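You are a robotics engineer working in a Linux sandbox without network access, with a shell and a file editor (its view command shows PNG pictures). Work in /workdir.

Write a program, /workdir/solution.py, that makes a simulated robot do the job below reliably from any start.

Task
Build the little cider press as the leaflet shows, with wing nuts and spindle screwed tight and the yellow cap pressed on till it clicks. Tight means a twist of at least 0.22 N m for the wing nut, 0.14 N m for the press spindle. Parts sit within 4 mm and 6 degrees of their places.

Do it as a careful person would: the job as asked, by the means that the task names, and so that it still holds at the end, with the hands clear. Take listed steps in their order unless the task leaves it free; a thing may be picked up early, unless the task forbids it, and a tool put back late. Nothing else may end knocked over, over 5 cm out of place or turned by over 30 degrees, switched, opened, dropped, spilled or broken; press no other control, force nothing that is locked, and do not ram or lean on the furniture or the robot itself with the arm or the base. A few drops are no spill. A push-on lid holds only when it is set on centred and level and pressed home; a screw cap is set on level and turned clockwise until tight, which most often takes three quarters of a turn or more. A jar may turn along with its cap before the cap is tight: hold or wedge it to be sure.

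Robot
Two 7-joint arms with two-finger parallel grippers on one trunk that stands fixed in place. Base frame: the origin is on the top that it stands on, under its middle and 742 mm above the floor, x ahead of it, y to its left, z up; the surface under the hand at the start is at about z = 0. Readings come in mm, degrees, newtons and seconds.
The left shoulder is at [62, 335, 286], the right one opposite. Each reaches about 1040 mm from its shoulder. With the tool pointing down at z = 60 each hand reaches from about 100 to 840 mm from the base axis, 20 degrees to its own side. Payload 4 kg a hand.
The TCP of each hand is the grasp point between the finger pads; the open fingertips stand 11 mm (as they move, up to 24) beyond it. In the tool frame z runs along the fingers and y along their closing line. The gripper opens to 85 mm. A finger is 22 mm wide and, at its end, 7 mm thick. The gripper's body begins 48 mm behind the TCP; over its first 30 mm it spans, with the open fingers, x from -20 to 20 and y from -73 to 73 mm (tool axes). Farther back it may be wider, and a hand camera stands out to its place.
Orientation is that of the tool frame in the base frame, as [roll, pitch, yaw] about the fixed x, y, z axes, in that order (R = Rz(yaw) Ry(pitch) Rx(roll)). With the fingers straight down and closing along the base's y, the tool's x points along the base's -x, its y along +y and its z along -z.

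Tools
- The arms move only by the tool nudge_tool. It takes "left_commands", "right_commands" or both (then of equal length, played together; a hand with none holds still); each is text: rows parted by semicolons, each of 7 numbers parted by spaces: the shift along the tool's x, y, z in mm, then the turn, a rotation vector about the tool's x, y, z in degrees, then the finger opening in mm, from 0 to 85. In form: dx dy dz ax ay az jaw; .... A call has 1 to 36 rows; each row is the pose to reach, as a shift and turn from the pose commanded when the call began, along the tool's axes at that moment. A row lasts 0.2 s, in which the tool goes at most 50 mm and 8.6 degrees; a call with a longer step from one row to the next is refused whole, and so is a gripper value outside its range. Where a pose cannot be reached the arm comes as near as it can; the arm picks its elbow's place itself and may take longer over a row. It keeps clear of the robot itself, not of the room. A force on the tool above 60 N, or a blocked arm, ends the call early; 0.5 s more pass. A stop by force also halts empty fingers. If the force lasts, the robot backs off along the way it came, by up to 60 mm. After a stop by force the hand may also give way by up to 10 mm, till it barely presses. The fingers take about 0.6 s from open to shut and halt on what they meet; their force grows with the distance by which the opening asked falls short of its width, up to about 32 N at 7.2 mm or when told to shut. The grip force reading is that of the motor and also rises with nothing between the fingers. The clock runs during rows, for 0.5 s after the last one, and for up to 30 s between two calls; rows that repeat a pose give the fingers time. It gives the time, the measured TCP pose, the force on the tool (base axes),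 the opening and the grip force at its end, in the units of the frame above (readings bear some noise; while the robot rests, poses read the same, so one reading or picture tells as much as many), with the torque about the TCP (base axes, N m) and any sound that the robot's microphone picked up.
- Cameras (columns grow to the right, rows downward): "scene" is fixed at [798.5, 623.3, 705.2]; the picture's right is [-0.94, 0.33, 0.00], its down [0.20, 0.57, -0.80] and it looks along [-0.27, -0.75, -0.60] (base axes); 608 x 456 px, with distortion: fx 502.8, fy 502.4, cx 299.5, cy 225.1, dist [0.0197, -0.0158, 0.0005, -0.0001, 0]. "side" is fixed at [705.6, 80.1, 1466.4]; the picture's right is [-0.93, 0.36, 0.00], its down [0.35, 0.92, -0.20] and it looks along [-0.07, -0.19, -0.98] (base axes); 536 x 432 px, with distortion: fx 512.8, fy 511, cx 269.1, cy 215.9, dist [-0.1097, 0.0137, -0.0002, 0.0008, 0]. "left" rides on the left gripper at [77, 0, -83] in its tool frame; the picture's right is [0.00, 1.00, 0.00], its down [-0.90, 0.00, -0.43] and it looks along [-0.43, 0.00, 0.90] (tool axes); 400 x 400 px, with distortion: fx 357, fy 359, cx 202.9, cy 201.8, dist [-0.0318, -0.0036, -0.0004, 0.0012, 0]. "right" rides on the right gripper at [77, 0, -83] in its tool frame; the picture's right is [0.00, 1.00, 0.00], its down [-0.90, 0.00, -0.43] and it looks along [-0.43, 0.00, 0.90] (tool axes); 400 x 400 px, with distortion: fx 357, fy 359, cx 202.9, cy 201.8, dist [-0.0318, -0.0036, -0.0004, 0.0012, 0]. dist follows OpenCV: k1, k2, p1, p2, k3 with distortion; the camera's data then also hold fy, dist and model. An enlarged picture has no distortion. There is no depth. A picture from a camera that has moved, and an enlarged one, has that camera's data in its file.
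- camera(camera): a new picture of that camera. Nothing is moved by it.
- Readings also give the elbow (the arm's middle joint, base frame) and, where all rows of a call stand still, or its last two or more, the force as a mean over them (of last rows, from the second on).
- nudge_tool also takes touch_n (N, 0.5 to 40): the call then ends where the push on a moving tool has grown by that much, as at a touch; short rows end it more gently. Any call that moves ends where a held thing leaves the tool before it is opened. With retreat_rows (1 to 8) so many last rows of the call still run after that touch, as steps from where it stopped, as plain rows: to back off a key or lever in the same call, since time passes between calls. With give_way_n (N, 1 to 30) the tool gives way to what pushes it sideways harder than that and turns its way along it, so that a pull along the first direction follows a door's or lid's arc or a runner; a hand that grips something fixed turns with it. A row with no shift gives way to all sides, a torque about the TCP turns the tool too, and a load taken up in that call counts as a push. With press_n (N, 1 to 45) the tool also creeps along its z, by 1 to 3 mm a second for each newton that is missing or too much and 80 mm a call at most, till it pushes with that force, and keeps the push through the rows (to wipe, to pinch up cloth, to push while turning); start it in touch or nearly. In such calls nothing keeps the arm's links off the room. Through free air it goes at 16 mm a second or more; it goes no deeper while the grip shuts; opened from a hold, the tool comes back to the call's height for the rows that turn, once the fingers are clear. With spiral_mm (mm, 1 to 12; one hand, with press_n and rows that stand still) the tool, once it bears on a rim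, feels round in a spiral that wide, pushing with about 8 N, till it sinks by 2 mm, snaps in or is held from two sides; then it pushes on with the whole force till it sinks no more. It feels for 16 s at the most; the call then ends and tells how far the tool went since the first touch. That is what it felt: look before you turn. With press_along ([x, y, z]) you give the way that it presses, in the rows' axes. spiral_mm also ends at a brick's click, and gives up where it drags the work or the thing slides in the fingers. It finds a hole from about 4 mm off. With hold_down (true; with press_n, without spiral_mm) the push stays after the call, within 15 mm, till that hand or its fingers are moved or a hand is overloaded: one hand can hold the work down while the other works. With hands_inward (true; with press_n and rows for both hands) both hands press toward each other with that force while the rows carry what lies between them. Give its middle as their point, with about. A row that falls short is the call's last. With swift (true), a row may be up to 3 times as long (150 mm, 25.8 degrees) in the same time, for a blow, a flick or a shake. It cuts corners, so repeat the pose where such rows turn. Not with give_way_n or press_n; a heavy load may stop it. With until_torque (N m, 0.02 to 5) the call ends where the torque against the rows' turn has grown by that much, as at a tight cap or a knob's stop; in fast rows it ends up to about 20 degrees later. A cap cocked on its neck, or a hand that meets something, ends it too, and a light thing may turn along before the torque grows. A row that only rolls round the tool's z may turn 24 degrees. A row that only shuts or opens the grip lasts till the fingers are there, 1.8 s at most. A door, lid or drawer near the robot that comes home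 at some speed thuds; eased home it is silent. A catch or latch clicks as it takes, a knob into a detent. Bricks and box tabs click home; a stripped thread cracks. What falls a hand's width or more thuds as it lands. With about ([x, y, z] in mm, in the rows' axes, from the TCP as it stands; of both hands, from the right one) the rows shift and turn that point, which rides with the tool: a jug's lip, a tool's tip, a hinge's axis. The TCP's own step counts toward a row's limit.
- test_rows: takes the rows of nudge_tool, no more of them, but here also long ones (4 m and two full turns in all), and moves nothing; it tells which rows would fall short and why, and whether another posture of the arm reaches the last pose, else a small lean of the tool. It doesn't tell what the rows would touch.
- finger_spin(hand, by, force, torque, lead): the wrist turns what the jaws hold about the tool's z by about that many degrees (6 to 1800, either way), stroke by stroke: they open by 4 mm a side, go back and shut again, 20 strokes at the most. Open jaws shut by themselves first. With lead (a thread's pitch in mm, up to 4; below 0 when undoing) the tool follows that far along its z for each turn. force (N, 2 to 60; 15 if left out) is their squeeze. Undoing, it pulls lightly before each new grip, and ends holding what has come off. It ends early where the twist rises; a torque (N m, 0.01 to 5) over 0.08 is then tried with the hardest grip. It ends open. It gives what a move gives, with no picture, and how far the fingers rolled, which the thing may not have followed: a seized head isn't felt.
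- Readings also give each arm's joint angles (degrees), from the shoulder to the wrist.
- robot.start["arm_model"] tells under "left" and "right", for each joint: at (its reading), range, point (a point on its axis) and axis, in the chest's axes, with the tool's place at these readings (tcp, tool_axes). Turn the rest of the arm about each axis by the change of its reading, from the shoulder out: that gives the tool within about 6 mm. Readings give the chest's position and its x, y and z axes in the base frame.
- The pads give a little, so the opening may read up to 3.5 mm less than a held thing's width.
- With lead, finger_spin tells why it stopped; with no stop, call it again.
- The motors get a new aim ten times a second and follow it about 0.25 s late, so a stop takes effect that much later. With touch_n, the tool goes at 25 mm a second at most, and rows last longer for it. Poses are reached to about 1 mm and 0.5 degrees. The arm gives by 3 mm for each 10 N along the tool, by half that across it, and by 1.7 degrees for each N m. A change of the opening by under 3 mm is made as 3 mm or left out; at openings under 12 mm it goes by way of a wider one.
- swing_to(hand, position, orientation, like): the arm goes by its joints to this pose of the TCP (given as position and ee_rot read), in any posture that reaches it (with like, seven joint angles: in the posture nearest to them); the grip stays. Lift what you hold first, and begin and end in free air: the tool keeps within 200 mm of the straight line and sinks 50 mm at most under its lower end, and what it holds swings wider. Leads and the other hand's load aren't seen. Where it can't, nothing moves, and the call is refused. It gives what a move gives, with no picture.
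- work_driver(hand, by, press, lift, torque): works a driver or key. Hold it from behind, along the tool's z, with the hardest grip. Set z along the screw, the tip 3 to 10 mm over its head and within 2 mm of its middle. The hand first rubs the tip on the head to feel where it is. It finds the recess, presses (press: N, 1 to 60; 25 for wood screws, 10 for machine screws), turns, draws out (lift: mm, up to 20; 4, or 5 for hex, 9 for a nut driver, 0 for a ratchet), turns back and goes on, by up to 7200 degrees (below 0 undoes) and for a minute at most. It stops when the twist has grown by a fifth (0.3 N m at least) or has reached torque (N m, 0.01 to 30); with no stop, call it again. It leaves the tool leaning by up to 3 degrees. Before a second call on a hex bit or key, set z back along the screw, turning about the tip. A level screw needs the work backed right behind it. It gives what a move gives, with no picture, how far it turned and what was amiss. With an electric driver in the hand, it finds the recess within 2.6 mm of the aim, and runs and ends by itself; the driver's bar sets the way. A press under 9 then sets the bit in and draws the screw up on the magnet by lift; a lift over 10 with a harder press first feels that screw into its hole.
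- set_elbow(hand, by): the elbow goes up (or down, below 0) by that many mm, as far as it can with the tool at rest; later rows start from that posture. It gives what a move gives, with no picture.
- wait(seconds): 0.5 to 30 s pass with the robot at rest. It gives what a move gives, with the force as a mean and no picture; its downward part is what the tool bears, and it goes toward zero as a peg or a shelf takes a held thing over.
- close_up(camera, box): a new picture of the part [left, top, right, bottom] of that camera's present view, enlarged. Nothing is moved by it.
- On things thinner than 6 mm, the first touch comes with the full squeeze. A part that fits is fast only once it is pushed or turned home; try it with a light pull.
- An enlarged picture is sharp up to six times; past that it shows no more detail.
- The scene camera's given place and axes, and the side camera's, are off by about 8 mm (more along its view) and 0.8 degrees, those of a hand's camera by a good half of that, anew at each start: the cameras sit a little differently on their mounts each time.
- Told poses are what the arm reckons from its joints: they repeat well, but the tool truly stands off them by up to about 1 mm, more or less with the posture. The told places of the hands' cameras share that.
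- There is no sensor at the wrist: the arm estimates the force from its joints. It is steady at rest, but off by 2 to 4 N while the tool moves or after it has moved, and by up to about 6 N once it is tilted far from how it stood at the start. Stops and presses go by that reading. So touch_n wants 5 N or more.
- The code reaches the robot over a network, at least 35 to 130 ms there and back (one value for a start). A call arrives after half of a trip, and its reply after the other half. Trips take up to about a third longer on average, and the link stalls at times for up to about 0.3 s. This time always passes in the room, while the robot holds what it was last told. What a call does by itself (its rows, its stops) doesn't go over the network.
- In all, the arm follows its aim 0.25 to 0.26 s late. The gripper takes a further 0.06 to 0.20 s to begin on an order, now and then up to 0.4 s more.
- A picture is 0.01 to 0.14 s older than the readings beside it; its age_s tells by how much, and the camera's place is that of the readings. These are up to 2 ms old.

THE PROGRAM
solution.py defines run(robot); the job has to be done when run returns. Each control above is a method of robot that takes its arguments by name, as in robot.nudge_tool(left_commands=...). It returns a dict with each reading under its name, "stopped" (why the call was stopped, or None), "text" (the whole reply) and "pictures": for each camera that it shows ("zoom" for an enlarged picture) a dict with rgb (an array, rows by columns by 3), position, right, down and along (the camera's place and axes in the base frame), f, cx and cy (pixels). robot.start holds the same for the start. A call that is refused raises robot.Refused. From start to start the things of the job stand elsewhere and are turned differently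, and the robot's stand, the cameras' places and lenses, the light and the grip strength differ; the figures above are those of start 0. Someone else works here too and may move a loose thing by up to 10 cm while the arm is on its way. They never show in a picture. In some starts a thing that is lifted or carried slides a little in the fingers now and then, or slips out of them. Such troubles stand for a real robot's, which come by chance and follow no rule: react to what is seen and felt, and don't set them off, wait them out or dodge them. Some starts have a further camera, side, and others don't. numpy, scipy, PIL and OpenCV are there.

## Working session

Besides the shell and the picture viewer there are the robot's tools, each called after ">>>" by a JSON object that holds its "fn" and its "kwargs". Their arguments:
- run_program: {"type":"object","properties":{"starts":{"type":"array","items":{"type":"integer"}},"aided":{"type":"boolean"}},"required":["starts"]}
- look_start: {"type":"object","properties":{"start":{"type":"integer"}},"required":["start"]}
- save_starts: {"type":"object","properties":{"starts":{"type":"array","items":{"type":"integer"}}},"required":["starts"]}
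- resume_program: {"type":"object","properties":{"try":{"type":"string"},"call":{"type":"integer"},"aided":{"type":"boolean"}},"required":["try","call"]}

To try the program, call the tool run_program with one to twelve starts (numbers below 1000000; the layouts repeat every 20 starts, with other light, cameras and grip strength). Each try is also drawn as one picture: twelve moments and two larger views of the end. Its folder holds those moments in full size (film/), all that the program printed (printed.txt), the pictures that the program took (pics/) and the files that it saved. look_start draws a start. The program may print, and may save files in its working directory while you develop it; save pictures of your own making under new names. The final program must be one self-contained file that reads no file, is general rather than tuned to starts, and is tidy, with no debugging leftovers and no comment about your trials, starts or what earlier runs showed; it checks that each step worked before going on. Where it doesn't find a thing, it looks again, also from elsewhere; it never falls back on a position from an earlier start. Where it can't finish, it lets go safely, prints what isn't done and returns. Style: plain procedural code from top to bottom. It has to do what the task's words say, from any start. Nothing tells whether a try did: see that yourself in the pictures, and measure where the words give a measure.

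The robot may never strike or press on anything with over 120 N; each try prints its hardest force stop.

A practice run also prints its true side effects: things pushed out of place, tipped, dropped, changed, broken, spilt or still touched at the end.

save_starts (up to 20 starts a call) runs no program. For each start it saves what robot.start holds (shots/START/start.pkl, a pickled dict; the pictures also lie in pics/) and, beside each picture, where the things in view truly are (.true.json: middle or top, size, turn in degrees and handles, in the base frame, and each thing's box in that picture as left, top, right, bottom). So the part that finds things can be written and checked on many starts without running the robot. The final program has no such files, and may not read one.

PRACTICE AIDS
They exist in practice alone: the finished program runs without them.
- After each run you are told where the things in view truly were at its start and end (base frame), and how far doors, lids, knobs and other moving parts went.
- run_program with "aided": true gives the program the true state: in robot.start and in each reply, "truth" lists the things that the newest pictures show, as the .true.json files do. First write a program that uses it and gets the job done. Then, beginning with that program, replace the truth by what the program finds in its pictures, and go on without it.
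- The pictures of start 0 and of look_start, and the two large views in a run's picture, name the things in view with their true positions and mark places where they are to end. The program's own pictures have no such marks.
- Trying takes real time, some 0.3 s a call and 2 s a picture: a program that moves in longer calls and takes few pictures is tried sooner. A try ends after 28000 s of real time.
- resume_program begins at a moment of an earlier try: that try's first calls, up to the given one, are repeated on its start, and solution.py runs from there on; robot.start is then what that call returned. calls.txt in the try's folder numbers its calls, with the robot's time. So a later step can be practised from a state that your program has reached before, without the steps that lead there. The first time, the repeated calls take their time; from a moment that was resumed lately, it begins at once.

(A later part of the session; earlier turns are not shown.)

```bash
cd /workdir; ls; wc -l src/*.py
```

```text
dev
pics
runs
shots
solution.py
src
start0
   96 src/10_head.py
  150 src/20_shapes.py
  160 src/30_vision.py
  184 src/40_motion.py
  146 src/50_find.py
  199 src/60_handle.py
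  170 src/70_steps.py
 1105 total
```

```bash
cd /workdir; cat src/10_head.py src/20_shapes.py
```

```text
"""Builds the little cider press in the leaflet's order.

Poses are 4 x 4 matrices in the base frame, in mm. Parts are found by matching the edges of their
shapes in the hand cameras' pictures; those cameras are first calibrated on the press's own floor.
"""
import cv2
import numpy as np
from scipy.optimize import least_squares
from scipy.spatial import ConvexHull
from scipy.spatial.transform import Rotation

inv = np.linalg.inv
norm = np.linalg.norm

HANDS = ("left", "right")
SHOULDER = {"left": np.array([62.0, 335.0, 286.0]), "right": np.array([62.0, -335.0, 286.0])}
PARK = {"left": (400.0, 480.0, 340.0), "right": (400.0, -480.0, 340.0)}
ARM_LENGTH, HAND_LENGTH = 735.0, 310.0

# Heights above the table and radii about the press's axis.
BOARD, FLOOR, SOCKET_FLOOR, SHOULDERS, BEAM_TOP, POST_TOP = 12.0, 58.0, 38.0, 170.0, 190.0, 204.0
STAVE_RADIUS, POST_RADIUS, HOOP_RADIUS = 60.0, 108.0, 65.0

# For each part: the opening to approach it with, its width in the grip and the fingertips' height on it;
# the height of its underside when it is home; how far above that it first meets the press (mouth), how far
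# down it must get before it is let go (rest); and the height under which the fingertips must not go (floor).
PARTS = {name: dict(zip(("opening", "width", "hold", "home", "mouth", "rest", "floor"), values)) for name, values in {
    "stave": (46, 30, 93, SOCKET_FLOOR, 20, 16.5, 145),
    "hoop": (40, 15, 11, 123.3, 20, 15, 145),
    "plate": (44, 16, 36, FLOOR, 89, 4, 0),
    "block": (64, 40, 34, 72, 44, 4, 0),
    "beam": (60, 34, 3, SHOULDERS, 34, 3, 0),
    "nut": (44, 20, 2.5, BEAM_TOP, 14, 11.5, 191),
    "spindle": (58, 32, 59.5, 134.5, 55.5, 14, 191),
    "handle": (50, 24, 2.5, 206, 24, 3, 0),
    "cap": (48, 22, 3, 220.2, 10, 4.5, 0),
}.items()}

state = {}


class Trouble(Exception):
    """A step did not work."""


# ---------------------------------------------------------------- poses

def pose(x=0.0, y=0.0, z=0.0, yaw=0.0, pitch=0.0, roll=0.0):
    matrix = np.eye(4)
    matrix[:3, :3] = Rotation.from_euler("xyz", [roll, pitch, yaw], degrees=True).as_matrix()
    matrix[:3, 3] = x, y, z
    return matrix


def twist(six):
    """The pose given by a shift and a rotation vector in degrees."""
    matrix = np.eye(4)
    matrix[:3, :3] = Rotation.from_rotvec(six[3:], degrees=True).as_matrix()
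    matrix[:3, 3] = six[:3]
    return matrix


def six_of(matrix):
    return np.r_[matrix[:3, 3], Rotation.from_matrix(matrix[:3, :3]).as_rotvec(degrees=True)]


def yaw_of(matrix):
    return np.degrees(np.arctan2(-matrix[0, 1], matrix[1, 1]))


def wrapped(angle, period=360.0):
    return (angle + period / 2) % period - period / 2


def moved(matrix, points):
    return points @ matrix[:3, :3].T + matrix[:3, 3]


def raised(matrix, height):
    return pose(z=height) @ matrix


def gap(a, b):
    """The level distance between two poses."""
    return norm(a[:2, 3] - b[:2, 3])


def downward(x, y, z, yaw):
    """A tool pose with the fingers straight down and the camera on the side that yaw points to."""
    return pose(x, y, z, yaw, roll=180)


def heading(tool_pose):
    return wrapped(yaw_of(tool_pose) + 180)


# ---------------------------------------------------------------- shapes
# A shape has convex solids, and marks: edges drawn on faces that look up. Its origin is the middle
# of its underside. An edge point is a row of its place, its direction and its two faces' normals.

def solid(corners, spacing=3.0):
    corners = np.array(corners, float)
    hull = ConvexHull(corners)
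    rows = []
    for face, neighbours in enumerate(hull.neighbors):
        for k, other in enumerate(neighbours):
            first, second = hull.equations[[face, other], :3]
            if other > face and first @ second < 0.99999:
                a, b = corners[np.delete(hull.simplices[face], k)]
                rows += [np.r_[row[:6], first, second] for row in line(a, b, spacing)]
    return {"planes": np.unique(hull.equations.round(5), axis=0), "edges": np.array(rows)}


def line(a, b, spacing=3.0):
    a, b = np.array(a, float), np.array(b, float)
    count = max(1, round(norm(b - a) / spacing))
    return np.array([np.r_[a + (b - a) * (k + 0.5) / count, (b - a) / norm(b - a), 0, 0, 1, 1, 0, 0]
                     for k in range(count)])


def outline(corners, spacing=3.0):
    return np.vstack([line(a, b, spacing) for a, b in zip(corners, np.roll(corners, -1, axis=0))])


def circle(radius, z, x=0.0, y=0.0, sides=None, start=0.0):
    sides = sides or int(np.clip(2 * radius, 24, 72))
    angles = np.radians(start + 360 * np.arange(sides) / sides)
    radius = radius * (1 + 3.3 / sides ** 2) if sides > 12 else radius
    return np.c_[x + radius * np.cos(angles), y + radius * np.sin(angles), np.full(sides, z)]


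def oblong(length, width, z, x=0.0, y=0.0):
    return np.array([[x + a * length / 2, y + b * width / 2, z] for a, b in ((1, 1), (-1, 1), (-1, -1), (1, -1))])


def box(length, width, low, high, x=0.0, y=0.0, spacing=3.0):
    return solid(np.r_[oblong(length, width, low, x, y), oblong(length, width, high, x, y)], spacing)


def turned(*profile, x=0.0, spacing=3.0):
    """A round solid from pairs of radius and height."""
    sides = int(np.clip(2 * profile[0][0], 24, 72))
    return solid(np.vstack([circle(radius, z, x, 0, sides) for radius, z in profile]), spacing)


def shape(solids, marks=(), period=0):
    """period is the turn after which it looks the same, 0 for a round thing."""
    marks = np.vstack([np.zeros((0, 12)), *marks])
    marks[:, 9:] = 0
    edges = np.vstack([marks] + [part["edges"] for part in solids])
    low, high = edges[:, :3].min(axis=0), edges[:, :3].max(axis=0)
    return {"solids": solids, "edges": edges, "period": period, "height": high[2],
            "middle": (low + high) / 2, "radius": norm(edges[:, :3] - (low + high) / 2, axis=1).max()}


def wing(side):
    return solid([[side * x, y, z] for x, z in ((9, 1), (20, 8), (22, 22), (16, 22), (9, 11)) for y in (-1.7, 1.7)], 2)


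def decagon(apothem):
    return outline(circle(apothem / np.cos(np.pi / 10), FLOOR - 0.3, sides=10, start=18), 8)


STRIPES = [outline(oblong(80, 2.45, FLOOR, y=15 * k), 8) for k in range(-2, 3)]
SHAPES = {
    "stripes": shape([], STRIPES, 180),
    "base": shape([], STRIPES + [decagon(53.5), decagon(70), outline(circle(89, 50), 8)], 180),
    "posts": shape([turned(*profile, x=x, spacing=6) for x in (-POST_RADIUS, POST_RADIUS) for profile in (
        ((8, 40), (8, SHOULDERS)), ((5, SHOULDERS), (5, POST_TOP - 1.2), (3.9, POST_TOP)))], period=180),
    "stave": shape([solid(np.vstack([oblong(30, width, z) for width, z in ((8, 0), (12, 2), (12, 103), (8, 105))]), 4)],
                   period=180),
    "hoop": shape([turned((75, 0), (71.5, 23), spacing=6)], [outline(circle(57.8, 23), 6)]),
    "plate": shape([turned((52, 0), (52, 12), spacing=5), turned((8, 12), (8, 54), (5, 58))]),
    "block": shape([box(68, 40, 0, 53.5, spacing=5), turned((15, 53.5), (15, 55.5))], period=180),
    "beam": shape([box(256, 34, 0, 20, spacing=8)],
                  [outline(circle(r, 20, x)) for r, x in ((5.35, -POST_RADIUS), (6.75, 0), (5.35, POST_RADIUS))], 180),
    "nut": shape([turned((10, 0), (10, 11)), wing(1), wing(-1)], [outline(circle(5.3, 11))], 180),
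    "spindle": shape([turned((6, 0), (6, 55.5)), turned((15.9, 55.5), (15.9, 71.5)), box(11.8, 11.8, 71.5, 85.7, spacing=2),
                      turned((4, 85.7), (4, 94.2), (2.8, 95.4))], period=90),
    "handle": shape([box(32, 24, 0, 14, spacing=2.5), box(59, 13, 1, 12, 45.5, spacing=6), box(59, 13, 1, 12, -45.5, spacing=6)],
                    [outline(oblong(13.4, 13.4, 14), 2.5)], 180),
    "cap": shape([turned((11, 0), (11, 13))]),
}


def fingertips(width):
    """How far the fingertips stand beyond the TCP at this opening."""
    return -32.6 + np.sqrt(57.0 ** 2 - (width / 2 - 5.6) ** 2)


def finger_shape(width):
    """The fingers and their links in the tool frame, a little too large."""
    tip, solids = fingertips(width), []
    for side in (-1, 1):
        solids.append(box(24, 10, tip - 40, tip + 1, y=side * (width / 2 + 4.2), spacing=99))
        solids.append(solid(np.r_[oblong(28, 16, tip - 20, y=side * (width / 2 + 8)),
                                  oblong(44, 80, tip - 50, y=side * (width / 2 + 38)),
                                  oblong(44, 80, tip - 90, y=side * (width / 2 + 38))], 99))
    return {"solids": solids}


def hand_shape(width):
    """The whole hand with its camera, in the tool frame."""
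    tip, solids = fingertips(width), [box(168, 90, -200, -75, 16, spacing=99)]
    for side in (-1, 1):
        solids.append(box(22, 8, tip - 20, tip, y=side * (width / 2 + 4), spacing=99))
        solids.append(solid(np.r_[oblong(22, 14, tip - 20, y=side * (width / 2 + 7)),
                                  oblong(40, 40, -48, y=side * max(30, width / 2 + 12)),
                                  oblong(40, 73, -78, y=side * 36.5)], 99))
    return {"solids": solids}


def clearance(thing, place, points):
    """About the least distance of the points from a thing; below 0 if one lies inside."""
    local = moved(inv(place), points)
    return min((local @ part["planes"][:, :3].T + part["planes"][:, 3]).max(axis=1).min() for part in thing["solids"])


def hidden(points, eye, things):
    """Which points the things, pairs of shape and pose, hide from the eye."""
    result = np.zeros(len(points), bool)
    for thing, place in things:
        local, source = moved(inv(place), points), moved(inv(place), eye)
        for part in thing["solids"]:
            normals, offsets = part["planes"][:, :3], part["planes"][:, 3] + 0.3
            start, end = local @ normals.T + offsets, normals @ source + offsets
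            cross = start / (start - end + 1e-9)
            enter = np.where(start > 0, np.where(end > 0, 2, cross), 0).max(axis=1)
            leave = np.where((end > 0) & (start <= 0), cross, 1).min(axis=1)
            result |= enter < leave
    return result


def visible_edges(thing, place, view, others=()):
    """The edge points of a thing, in its own frame, that show in the view."""
    edges = thing["edges"]
    to_eye = moved(inv(place), view["pose"][:3, 3]) - edges[:, :3]
    first, second = (np.sum(edges[:, k:k + 3] * to_eye, axis=1) > 0 for k in (6, 9))
    sharp = np.sum(edges[:, 6:9] * edges[:, 9:], axis=1) < 0.9
    edges = edges[(first != second) | (first & sharp)]
    points = moved(place, edges[:, :3])
    shown = in_picture(view, project(view, points))
    edges, points = edges[shown], points[shown]
    return edges[~hidden(points, view["pose"][:3, 3], [(thing, place), *view["fingers"], *others])]
```

```bash
cd /workdir; cat src/30_vision.py src/40_motion.py
```

```text
# ---------------------------------------------------------------- pictures

def project(view, points):
    local = (points - view["pose"][:3, 3]) @ view["pose"][:3, :3]
    return view["f"] * local[..., :2] / np.maximum(local[..., 2:], 1) + view["centre"]


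def in_picture(view, pixels):
    return np.all((pixels > 3) & (pixels < np.array(view["image"].shape[1::-1]) - 4), axis=-1)


def sample(image, pixels):
    pixels = pixels.astype(np.float32)
    return cv2.remap(image, pixels[..., 0], pixels[..., 1], cv2.INTER_LINEAR, borderMode=cv2.BORDER_REPLICATE)


def make_view(picture):
    camera = np.eye(4)
    camera[:3, :3] = Rotation.from_matrix(np.array([picture["right"], picture["down"], picture["along"]]).T).as_matrix()
    camera[:3, 3] = picture["position"]
    image = 60 * np.log(cv2.GaussianBlur(picture["rgb"].astype(np.float32), (0, 0), 0.8) + 40)
    return {"pose": camera, "f": picture["f"], "centre": np.array([picture["cx"], picture["cy"]]),
            "rgb": picture["rgb"], "image": image, "fingers": []}


def edge_field(image, blur):
    """Two channels per pixel, the cosine and sine of twice the edge's normal angle; 0 where there is no edge."""
    gx, gy = (cv2.Sobel(image, -1, dx, 1 - dx, scale=0.125) for dx in (1, 0))
    energy = np.sum(gx * gx + gy * gy, axis=2)
    field = np.dstack([np.sum(gx * gx - gy * gy, axis=2), np.sum(2 * gx * gy, axis=2)])
    nearby = cv2.GaussianBlur(energy, (0, 0), 2.5)
    return cv2.GaussianBlur(field / (0.5 * energy + 0.5 * nearby + 3.0)[..., None], (0, 0), blur)


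def picture_edges(view, place, edges):
    """Pixels and unit normals of edge points; place may be a stack of poses."""
    turn = np.swapaxes(place[..., :3, :3], -1, -2)
    points = edges[:, :3] @ turn + place[..., None, :3, 3]
    pixels = project(view, points)
    along = project(view, points + 0.1 * edges[:, 3:6] @ turn) - pixels
    return pixels, along[..., ::-1] * [-1, 1] / (norm(along, axis=-1, keepdims=True) + 1e-9)


def agreement(view, places, edges, blur=0.8):
    """How well edges lie on the picture's edges at each of the places: near 1 if they do, near 0 if not."""
    if ("field", blur) not in view:
        view["field", blur] = edge_field(view["image"], blur)
    pixels, normals = picture_edges(view, places, edges)
    field, nx, ny = sample(view["field", blur], pixels), normals[..., 0], normals[..., 1]
    return (field[..., 0] * (nx * nx - ny * ny) + field[..., 1] * 2 * nx * ny) * in_picture(view, pixels)


def match_quality(views, thing, place, others=()):
    values = []
    for view in views:
        edges = visible_edges(thing, place, view, others)
        if len(edges):
            values += list(agreement(view, place[None], edges)[0])
    return np.sum(values) / max(len(values), 25)


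def edge_matches(view, thing, place, reach, others=()):
    """For each visible edge point, the nearest strong picture edge within reach mm."""
    edges = visible_edges(thing, place, view, others)
    if len(edges) == 0:
        return np.zeros((0, 3)), np.zeros((0, 2)), np.zeros((0, 2)), np.zeros(0)
    pixels, normals = picture_edges(view, place, edges)
    scale = view["f"] / norm(moved(place, edges[:, :3]) - view["pose"][:3, 3], axis=1)
    span = max(2.0, reach * scale.mean())
    steps = np.arange(-np.ceil(span) - 1, np.ceil(span) + 1.01, 0.5)
    grid = pixels[:, None] + normals[:, None] * steps[:, None]
    profile = np.mean([sample(view["image"], grid + k * (normals[:, ::-1] * [1, -1])[:, None]) for k in range(-2, 3)], axis=0)
    slope = norm(profile[:, 2:] - profile[:, :-2], axis=2)
    before, here, after, steps = slope[:, :-2], slope[:, 1:-1], slope[:, 2:], steps[2:-2]
    merit = np.sqrt(here) * (here >= np.maximum(before, after)) * np.exp(-(steps / span) ** 2)
    best = np.arange(len(edges)), merit.argmax(axis=1)
    offset = steps[best[1]] + 0.25 * (after[best] - before[best]) / (2 * here[best] - before[best] - after[best] + 1e-6)
    good = (merit[best] > 0) & (here[best] > 1.0)
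    weight = np.minimum(here[best] / 4, 1) / scale
    return edges[good, :3], (pixels + normals * offset[:, None])[good], normals[good], weight[good]


def misfit(view, place, matches):
    """About the distances in mm between edge points and the picture edges matched to them."""
    points, pixels, normals, weight = matches
    return np.sum((project(view, moved(place, points)) - pixels) * normals, axis=1) * weight


def fit(views, thing, place, freedom, reaches=(2.5, 1.5, 1.0, 0.7), others=(), pivot=None):
    """Refines a pose. freedom is how far it may be off along and about its own axes, at the pivot."""
    pivot = np.eye(4) if pivot is None else pivot
    freedom, change = np.array(freedom, float), np.zeros(6)

    def placed(values):
        return place @ pivot @ twist(values * freedom) @ inv(pivot)

    for reach in reaches:
        matches = [edge_matches(view, thing, placed(change), reach, others) for view in views]
        for _ in range(4):
            errors = np.array([np.concatenate([misfit(view, trial, found) for view, found in zip(views, matches)])
                               for trial in map(placed, change + np.r_[np.zeros((1, 6)), 0.001 * np.eye(6)])])
            slopes = (errors[1:] - errors[0]) / 0.001
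            weights = 1 / (1 + (errors[0] / (0.25 * reach)) ** 2) / 0.6 ** 2
            change -= np.linalg.solve(slopes * weights @ slopes.T + np.eye(6), slopes * weights @ errors[0] + change)
    return placed(change), match_quality(views, thing, placed(change), others)


def level_field(views, z, xs, ys):
    """The views' edge fields laid on the level plane at height z, and how many views show each cell."""
    grid = np.dstack(np.broadcast_arrays(xs[None, :], ys[:, None], z))
    total, count = np.zeros(grid.shape[:2] + (2,), np.float32), np.zeros(grid.shape[:2], np.float32)
    for view in views:
        pixels, eye = project(view, grid), view["pose"][:3, 3]
        shown = in_picture(view, pixels) & (norm(grid[..., :2] - eye[:2], axis=2) < view.get("slant", 1.1) * (eye[2] - z))
        if not shown.any():
            continue
        coarse = grid[::4, ::4]
        behind = hidden(coarse.reshape(-1, 3), eye, view["fingers"]).reshape(coarse.shape[:2])
        shown &= ~np.kron(behind, np.ones((4, 4), bool))[:len(ys), :len(xs)]
        cell = (xs[1] - xs[0]) * view["f"] / norm(grid[shown].mean(axis=0) - eye) if shown.any() else 1
        image = cv2.GaussianBlur(view["image"], (0, 0), 0.4 * cell) if cell > 1.5 else view["image"]
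        total += edge_field(sample(image, pixels), 0.7) * shown[..., None]
        count += shown
    return total, count


def sweep(views, thing, z, centre, span, step, yaws=None, most=1):
    """The best upright poses of a thing that stands at height z within span of the centre, by its top outlines."""
    edges = thing["edges"]
    edges = edges[np.maximum(edges[:, 8], edges[:, 11]) > 0.99]
    edges = edges[~hidden(edges[:, :3] + [0, 0, 0.5], np.array([0, 0, 1e5]), [(thing, np.eye(4))])]
    edges = edges[::1 + len(edges) // 150]
    reach = norm(edges[:, :2], axis=1).max()
    if yaws is None:
        yaws = np.arange(0, thing["period"] or 1, min(15, np.degrees(1.5 * step / reach)))
    cells, margin = 2 * int(span / step) + 1, int(reach / step) + 2
    offsets = step * (np.arange(cells + 2 * margin) - cells // 2 - margin)
    heights, crosswise = edges[:, 2].round(), (np.abs(edges[:, 4]) > np.abs(edges[:, 3])).astype(int)
    fields = {height: level_field(views, z + height, centre[0] + offsets, centre[1] + offsets) for height in set(heights)}
    best, best_yaw = np.full((cells, cells), -1.0), np.zeros((cells, cells))
    for yaw in yaws:
        turn = pose(yaw=yaw)[:2, :2]
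        places, along = np.round(edges[:, :2] @ turn.T / step).astype(int) + margin, edges[:, 3:5] @ turn.T
        total, count = np.zeros((2, 2, cells, cells), np.float32)
        for (column, row), (ax, ay), height, group in zip(places, along.astype(np.float32), heights, crosswise):
            field, shown = (part[row:row + cells, column:column + cells] for part in fields[height])
            total[group] += field[..., 0] * (ay * ay - ax * ax) - field[..., 1] * (2 * ax * ay)
            count[group] += shown
        score = total / (count + 0.4 * np.bincount(crosswise)[:, None, None])
        score = 0.8 * score.min(axis=0) + 0.2 * score.max(axis=0)
        best_yaw[score > best] = yaw
        best = np.maximum(best, score)
    found = []
    for _ in range(most):
        row, column = np.unravel_index(best.argmax(), best.shape)
        found.append(pose(centre[0] + offsets[column + margin], centre[1] + offsets[row + margin], z, best_yaw[row, column]))
        cv2.circle(best, (int(column), int(row)), int(max(9, 0.3 * reach) / step), -1.0, -1)
    return found


# ---------------------------------------------------------------- moving

def note(reply):
    """Keeps the readings of a reply."""
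    for hand in HANDS:
        if hand + "_position" in reply:
            roll, pitch, yaw = reply[hand + "_ee_rot"]
            state[hand].update(pose=pose(*reply[hand + "_position"], yaw, pitch, roll), width=reply[hand + "_width"],
                               force=np.array(reply.get(hand + "_mean force", reply[hand + "_contact_force"])),
                               torque=np.array(reply[hand + "_ft_torque"]), joints=reply[hand + "_joint angles"])
    return reply


def begin(robot):
    state.clear()
    state.update(robot=robot, top=POST_TOP, built=[], survey=[], found={}, left={}, right={})
    note(robot.start)
    for hand in HANDS:
        arm, lens = state[hand], make_view(robot.start["pictures"][hand])
        mount = inv(arm["pose"]) @ lens["pose"]
        arm.update({"aim": arm["pose"], "jaw": 85, "load": None, "lens": lens, "mount": mount, "told mount": mount})


def send(hand, poses, jaw=None, **options):
    """Moves the tool through the poses, and keeps track of where it is commanded to be. Gives the reply."""
    arm = state[hand]
    jaws = np.broadcast_to(arm["jaw"] if jaw is None else jaw, len(poses))
    rows = [[*six_of(inv(arm["aim"]) @ step), opening] for step, opening in zip(poses, jaws)]
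    text = "; ".join(" ".join(f"{value:.3f}" for value in row) for row in rows)
    reply = note(state["robot"].nudge_tool(**{hand + "_commands": text}, **options))
    aim, way = poses[-1], poses[-1][:3, 3] - arm["aim"][:3, 3]
    if reply["stopped"] and "touch_n" in options:
        aim = pose(*way * (way @ (arm["pose"] - aim)[:3, 3]) / (way @ way)) @ aim
    elif reply["stopped"] or np.abs(six_of(inv(aim) @ arm["pose"])[3:]).max() > 4:
        aim = arm["pose"]
    arm.update(aim=aim, jaw=jaws[-1])
    return reply


def between(start, end, step=45.0):
    """Poses along the straight way, the last of them the end."""
    change = six_of(inv(start) @ end)
    count = int(max(norm(change[:3]) / step, norm(change[3:]) / 8)) + 1
    return [start @ twist(change * (k + 1) / count) for k in range(count)]


def follow(hand, poses, jaw=None):
    """Moves through free air, where the readings also tell how true the kept aim is."""
    arm = state[hand]
    for first in range(0, len(poses), 21):
        reply = send(hand, poses[first:first + 21], jaw)
        error = six_of(inv(arm["aim"]) @ arm["pose"])
        arm["aim"] = arm["aim"] @ twist(error * (1.0 if np.abs(error).max() > 1.5 else 0.3))
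        if reply["stopped"]:
            raise Trouble(f"the {hand} hand was stopped: {reply['stopped']}")


def glide(hand, target, jaw=None, step=45.0):
    follow(hand, between(state[hand]["aim"], target, step), jaw)


def lift(hand, height):
    glide(hand, raised(state[hand]["aim"], max(0.0, min(height, headroom(hand, state[hand]["aim"])))), step=25)


def feel(hand, target, force=8):
    """Goes slowly to the target. Tells whether it got there without touching anything."""
    poses = between(state[hand]["aim"], target, 4.5)
    return not any(send(hand, poses[first:first + 36], touch_n=force)["stopped"] for first in range(0, len(poses), 36))


def set_jaw(hand, jaw):
    send(hand, [state[hand]["aim"]] * 2, jaw)


def wrist_reach(hand, tool):
    """The level distance and the height of the wrist from the shoulder."""
    offset = tool[:3, 3] - HAND_LENGTH * tool[:3, 2] - SHOULDER[hand]
    return norm(offset[:2]), offset[2]


def headroom(hand, tool):
    """How much higher than this pose the tool can go; below 0 if the pose is out of reach."""
    level, height = wrist_reach(hand, tool)
    spare = (ARM_LENGTH - 12) ** 2 - level ** 2
    return np.sqrt(spare) - height if spare > 0 else -999.0


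def azimuth(hand, place):
    x, y = place[:2, 3] - SHOULDER[hand][:2]
    return np.degrees(np.arctan2(y, x))


def wrist_turn(hand, tool):
    """About how far the last joint is from its middle at this pose."""
    return wrapped(heading(tool) - azimuth(hand, tool))


def travel(hand, target, jaw=None):
    """Goes up, across above everything on the table, and down to the target."""
    arm = state[hand]
    start = arm["aim"]
    joint = arm["joints"][6] * (1 if hand == "right" else -1)
    first = joint + wrapped(wrist_turn(hand, start) - joint) + azimuth(hand, start)
    last = wrist_turn(hand, target) + azimuth(hand, target)
    leans = [six_of(inv(downward(*end[:3, 3], heading(end))) @ end) for end in (start, target)]
    count = int(max(gap(start, target) / 35, (abs(last - first) + norm(leans[1] - leans[0])) / 7)) + 1
    way = []
    for share in np.linspace(0, 1, count + 1):
        x, y, z = start[:3, 3] + share * (target[:3, 3] - start[:3, 3])
        tool = downward(x, y, z, first + share * (last - first)) @ twist(leans[0] + share * (leans[1] - leans[0]))
        way.append(raised(tool, max(0.0, min(clear_height(hand, tool) - z, headroom(hand, tool)))))
    poses = [start]
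    for tool in way + [target]:
        poses += between(poses[-1], tool)
    follow(hand, poses[1:], jaw)
    if norm(arm["pose"][:3, 3] - target[:3, 3]) > 8:
        raise Trouble(f"the {hand} hand did not get to {target[:3, 3].round()}")


def clear_height(hand, tool):
    """The TCP height at which the hand and its load pass over what may be under them."""
    arm, hang, spread = state[hand], 30.0, 0.0
    if arm["load"]:
        points = moved(tool @ inv(arm["grip"]), SHAPES[arm["load"]]["edges"][:, :3]) - tool[:3, 3]
        hang, spread = max(hang, -points[:, 2].min()), norm(points[:, :2], axis=1).max()
    if "press" not in arm or gap(tool, arm["press"]) < POST_RADIUS + 60 + max(100, spread):
        return state["top"] + 18 + hang
    return 135 + hang


def park(hand):
    x, y, z = PARK[hand]
    if norm(state[hand]["pose"][:3, 3] - PARK[hand]) > 10:
        lift(hand, 310 - state[hand]["aim"][2, 3])
        travel(hand, downward(x, y, z, azimuth(hand, pose(x, y))), 85)


def use(hand):
    """Gets the other hand out of the way."""
    park(HANDS[1 - HANDS.index(hand)])
    return hand


def strain(hand, tool):
    """A cost that grows towards the limits of the arm, and is very high beyond them."""
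    level, height = wrist_reach(hand, tool)
    stretch, turn = np.hypot(level, height), abs(wrist_turn(hand, tool))
    crossing = tool[1, 3] * (1 if hand == "right" else -1)
    beyond = not 265 < stretch < ARM_LENGTH - 14 or level < 150 or turn > 140
    return max(0, stretch - 660, 340 - stretch) / 12 + max(0, turn - 70) / 25 + max(0, crossing - 150) / 40 + 1000 * beyond


def nearest_hand(place):
    return min(HANDS, key=lambda hand: strain(hand, downward(*place[:2, 3], 230, azimuth(hand, place)))
               + norm(place[:2, 3] - SHOULDER[hand][:2]) / 1000)


# ---------------------------------------------------------------- looking

def look(hand, point=None, radius=None):
    """A view from the hand's camera, enlarged to the radius about a point if one is given."""
    arm = state[hand]
    note(state["robot"].wait(seconds=0.5))
    size = arm["lens"]["rgb"].shape[0]
    corner, side = np.zeros(2), size
    if point is not None:
        view = dict(arm["lens"], pose=arm["pose"] @ arm["mount"])
        side = int(np.clip(2 * arm["lens"]["f"] * radius / norm(point - view["pose"][:3, 3]), size / 6, size))
        corner = np.clip(project(view, point) - side / 2, 0, size - side)
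    left, top = corner.astype(int).tolist()
    view = make_view(state["robot"].close_up(camera=hand, box=[left, top, left + side, top + side])["pictures"]["zoom"])
    tool = view["pose"] @ inv(arm["told mount"])
    tool[:3, 3] = arm["pose"][:3, 3]
    view.update(tool=tool, pose=tool @ arm["mount"], fingers=[(finger_shape(arm["width"]), tool)])
    return view


def viewpoint(hand, point, yaw, distance, lean=0.0):
    """The tool pose from which the camera looks at a point; a lean turns the view towards straight down."""
    tool = downward(0, 0, 0, yaw) @ pose(pitch=lean)
    camera = tool @ state[hand]["mount"]
    tool[:3, 3] = point - camera[:3, 3] - distance * camera[:3, 2]
    return tool
```

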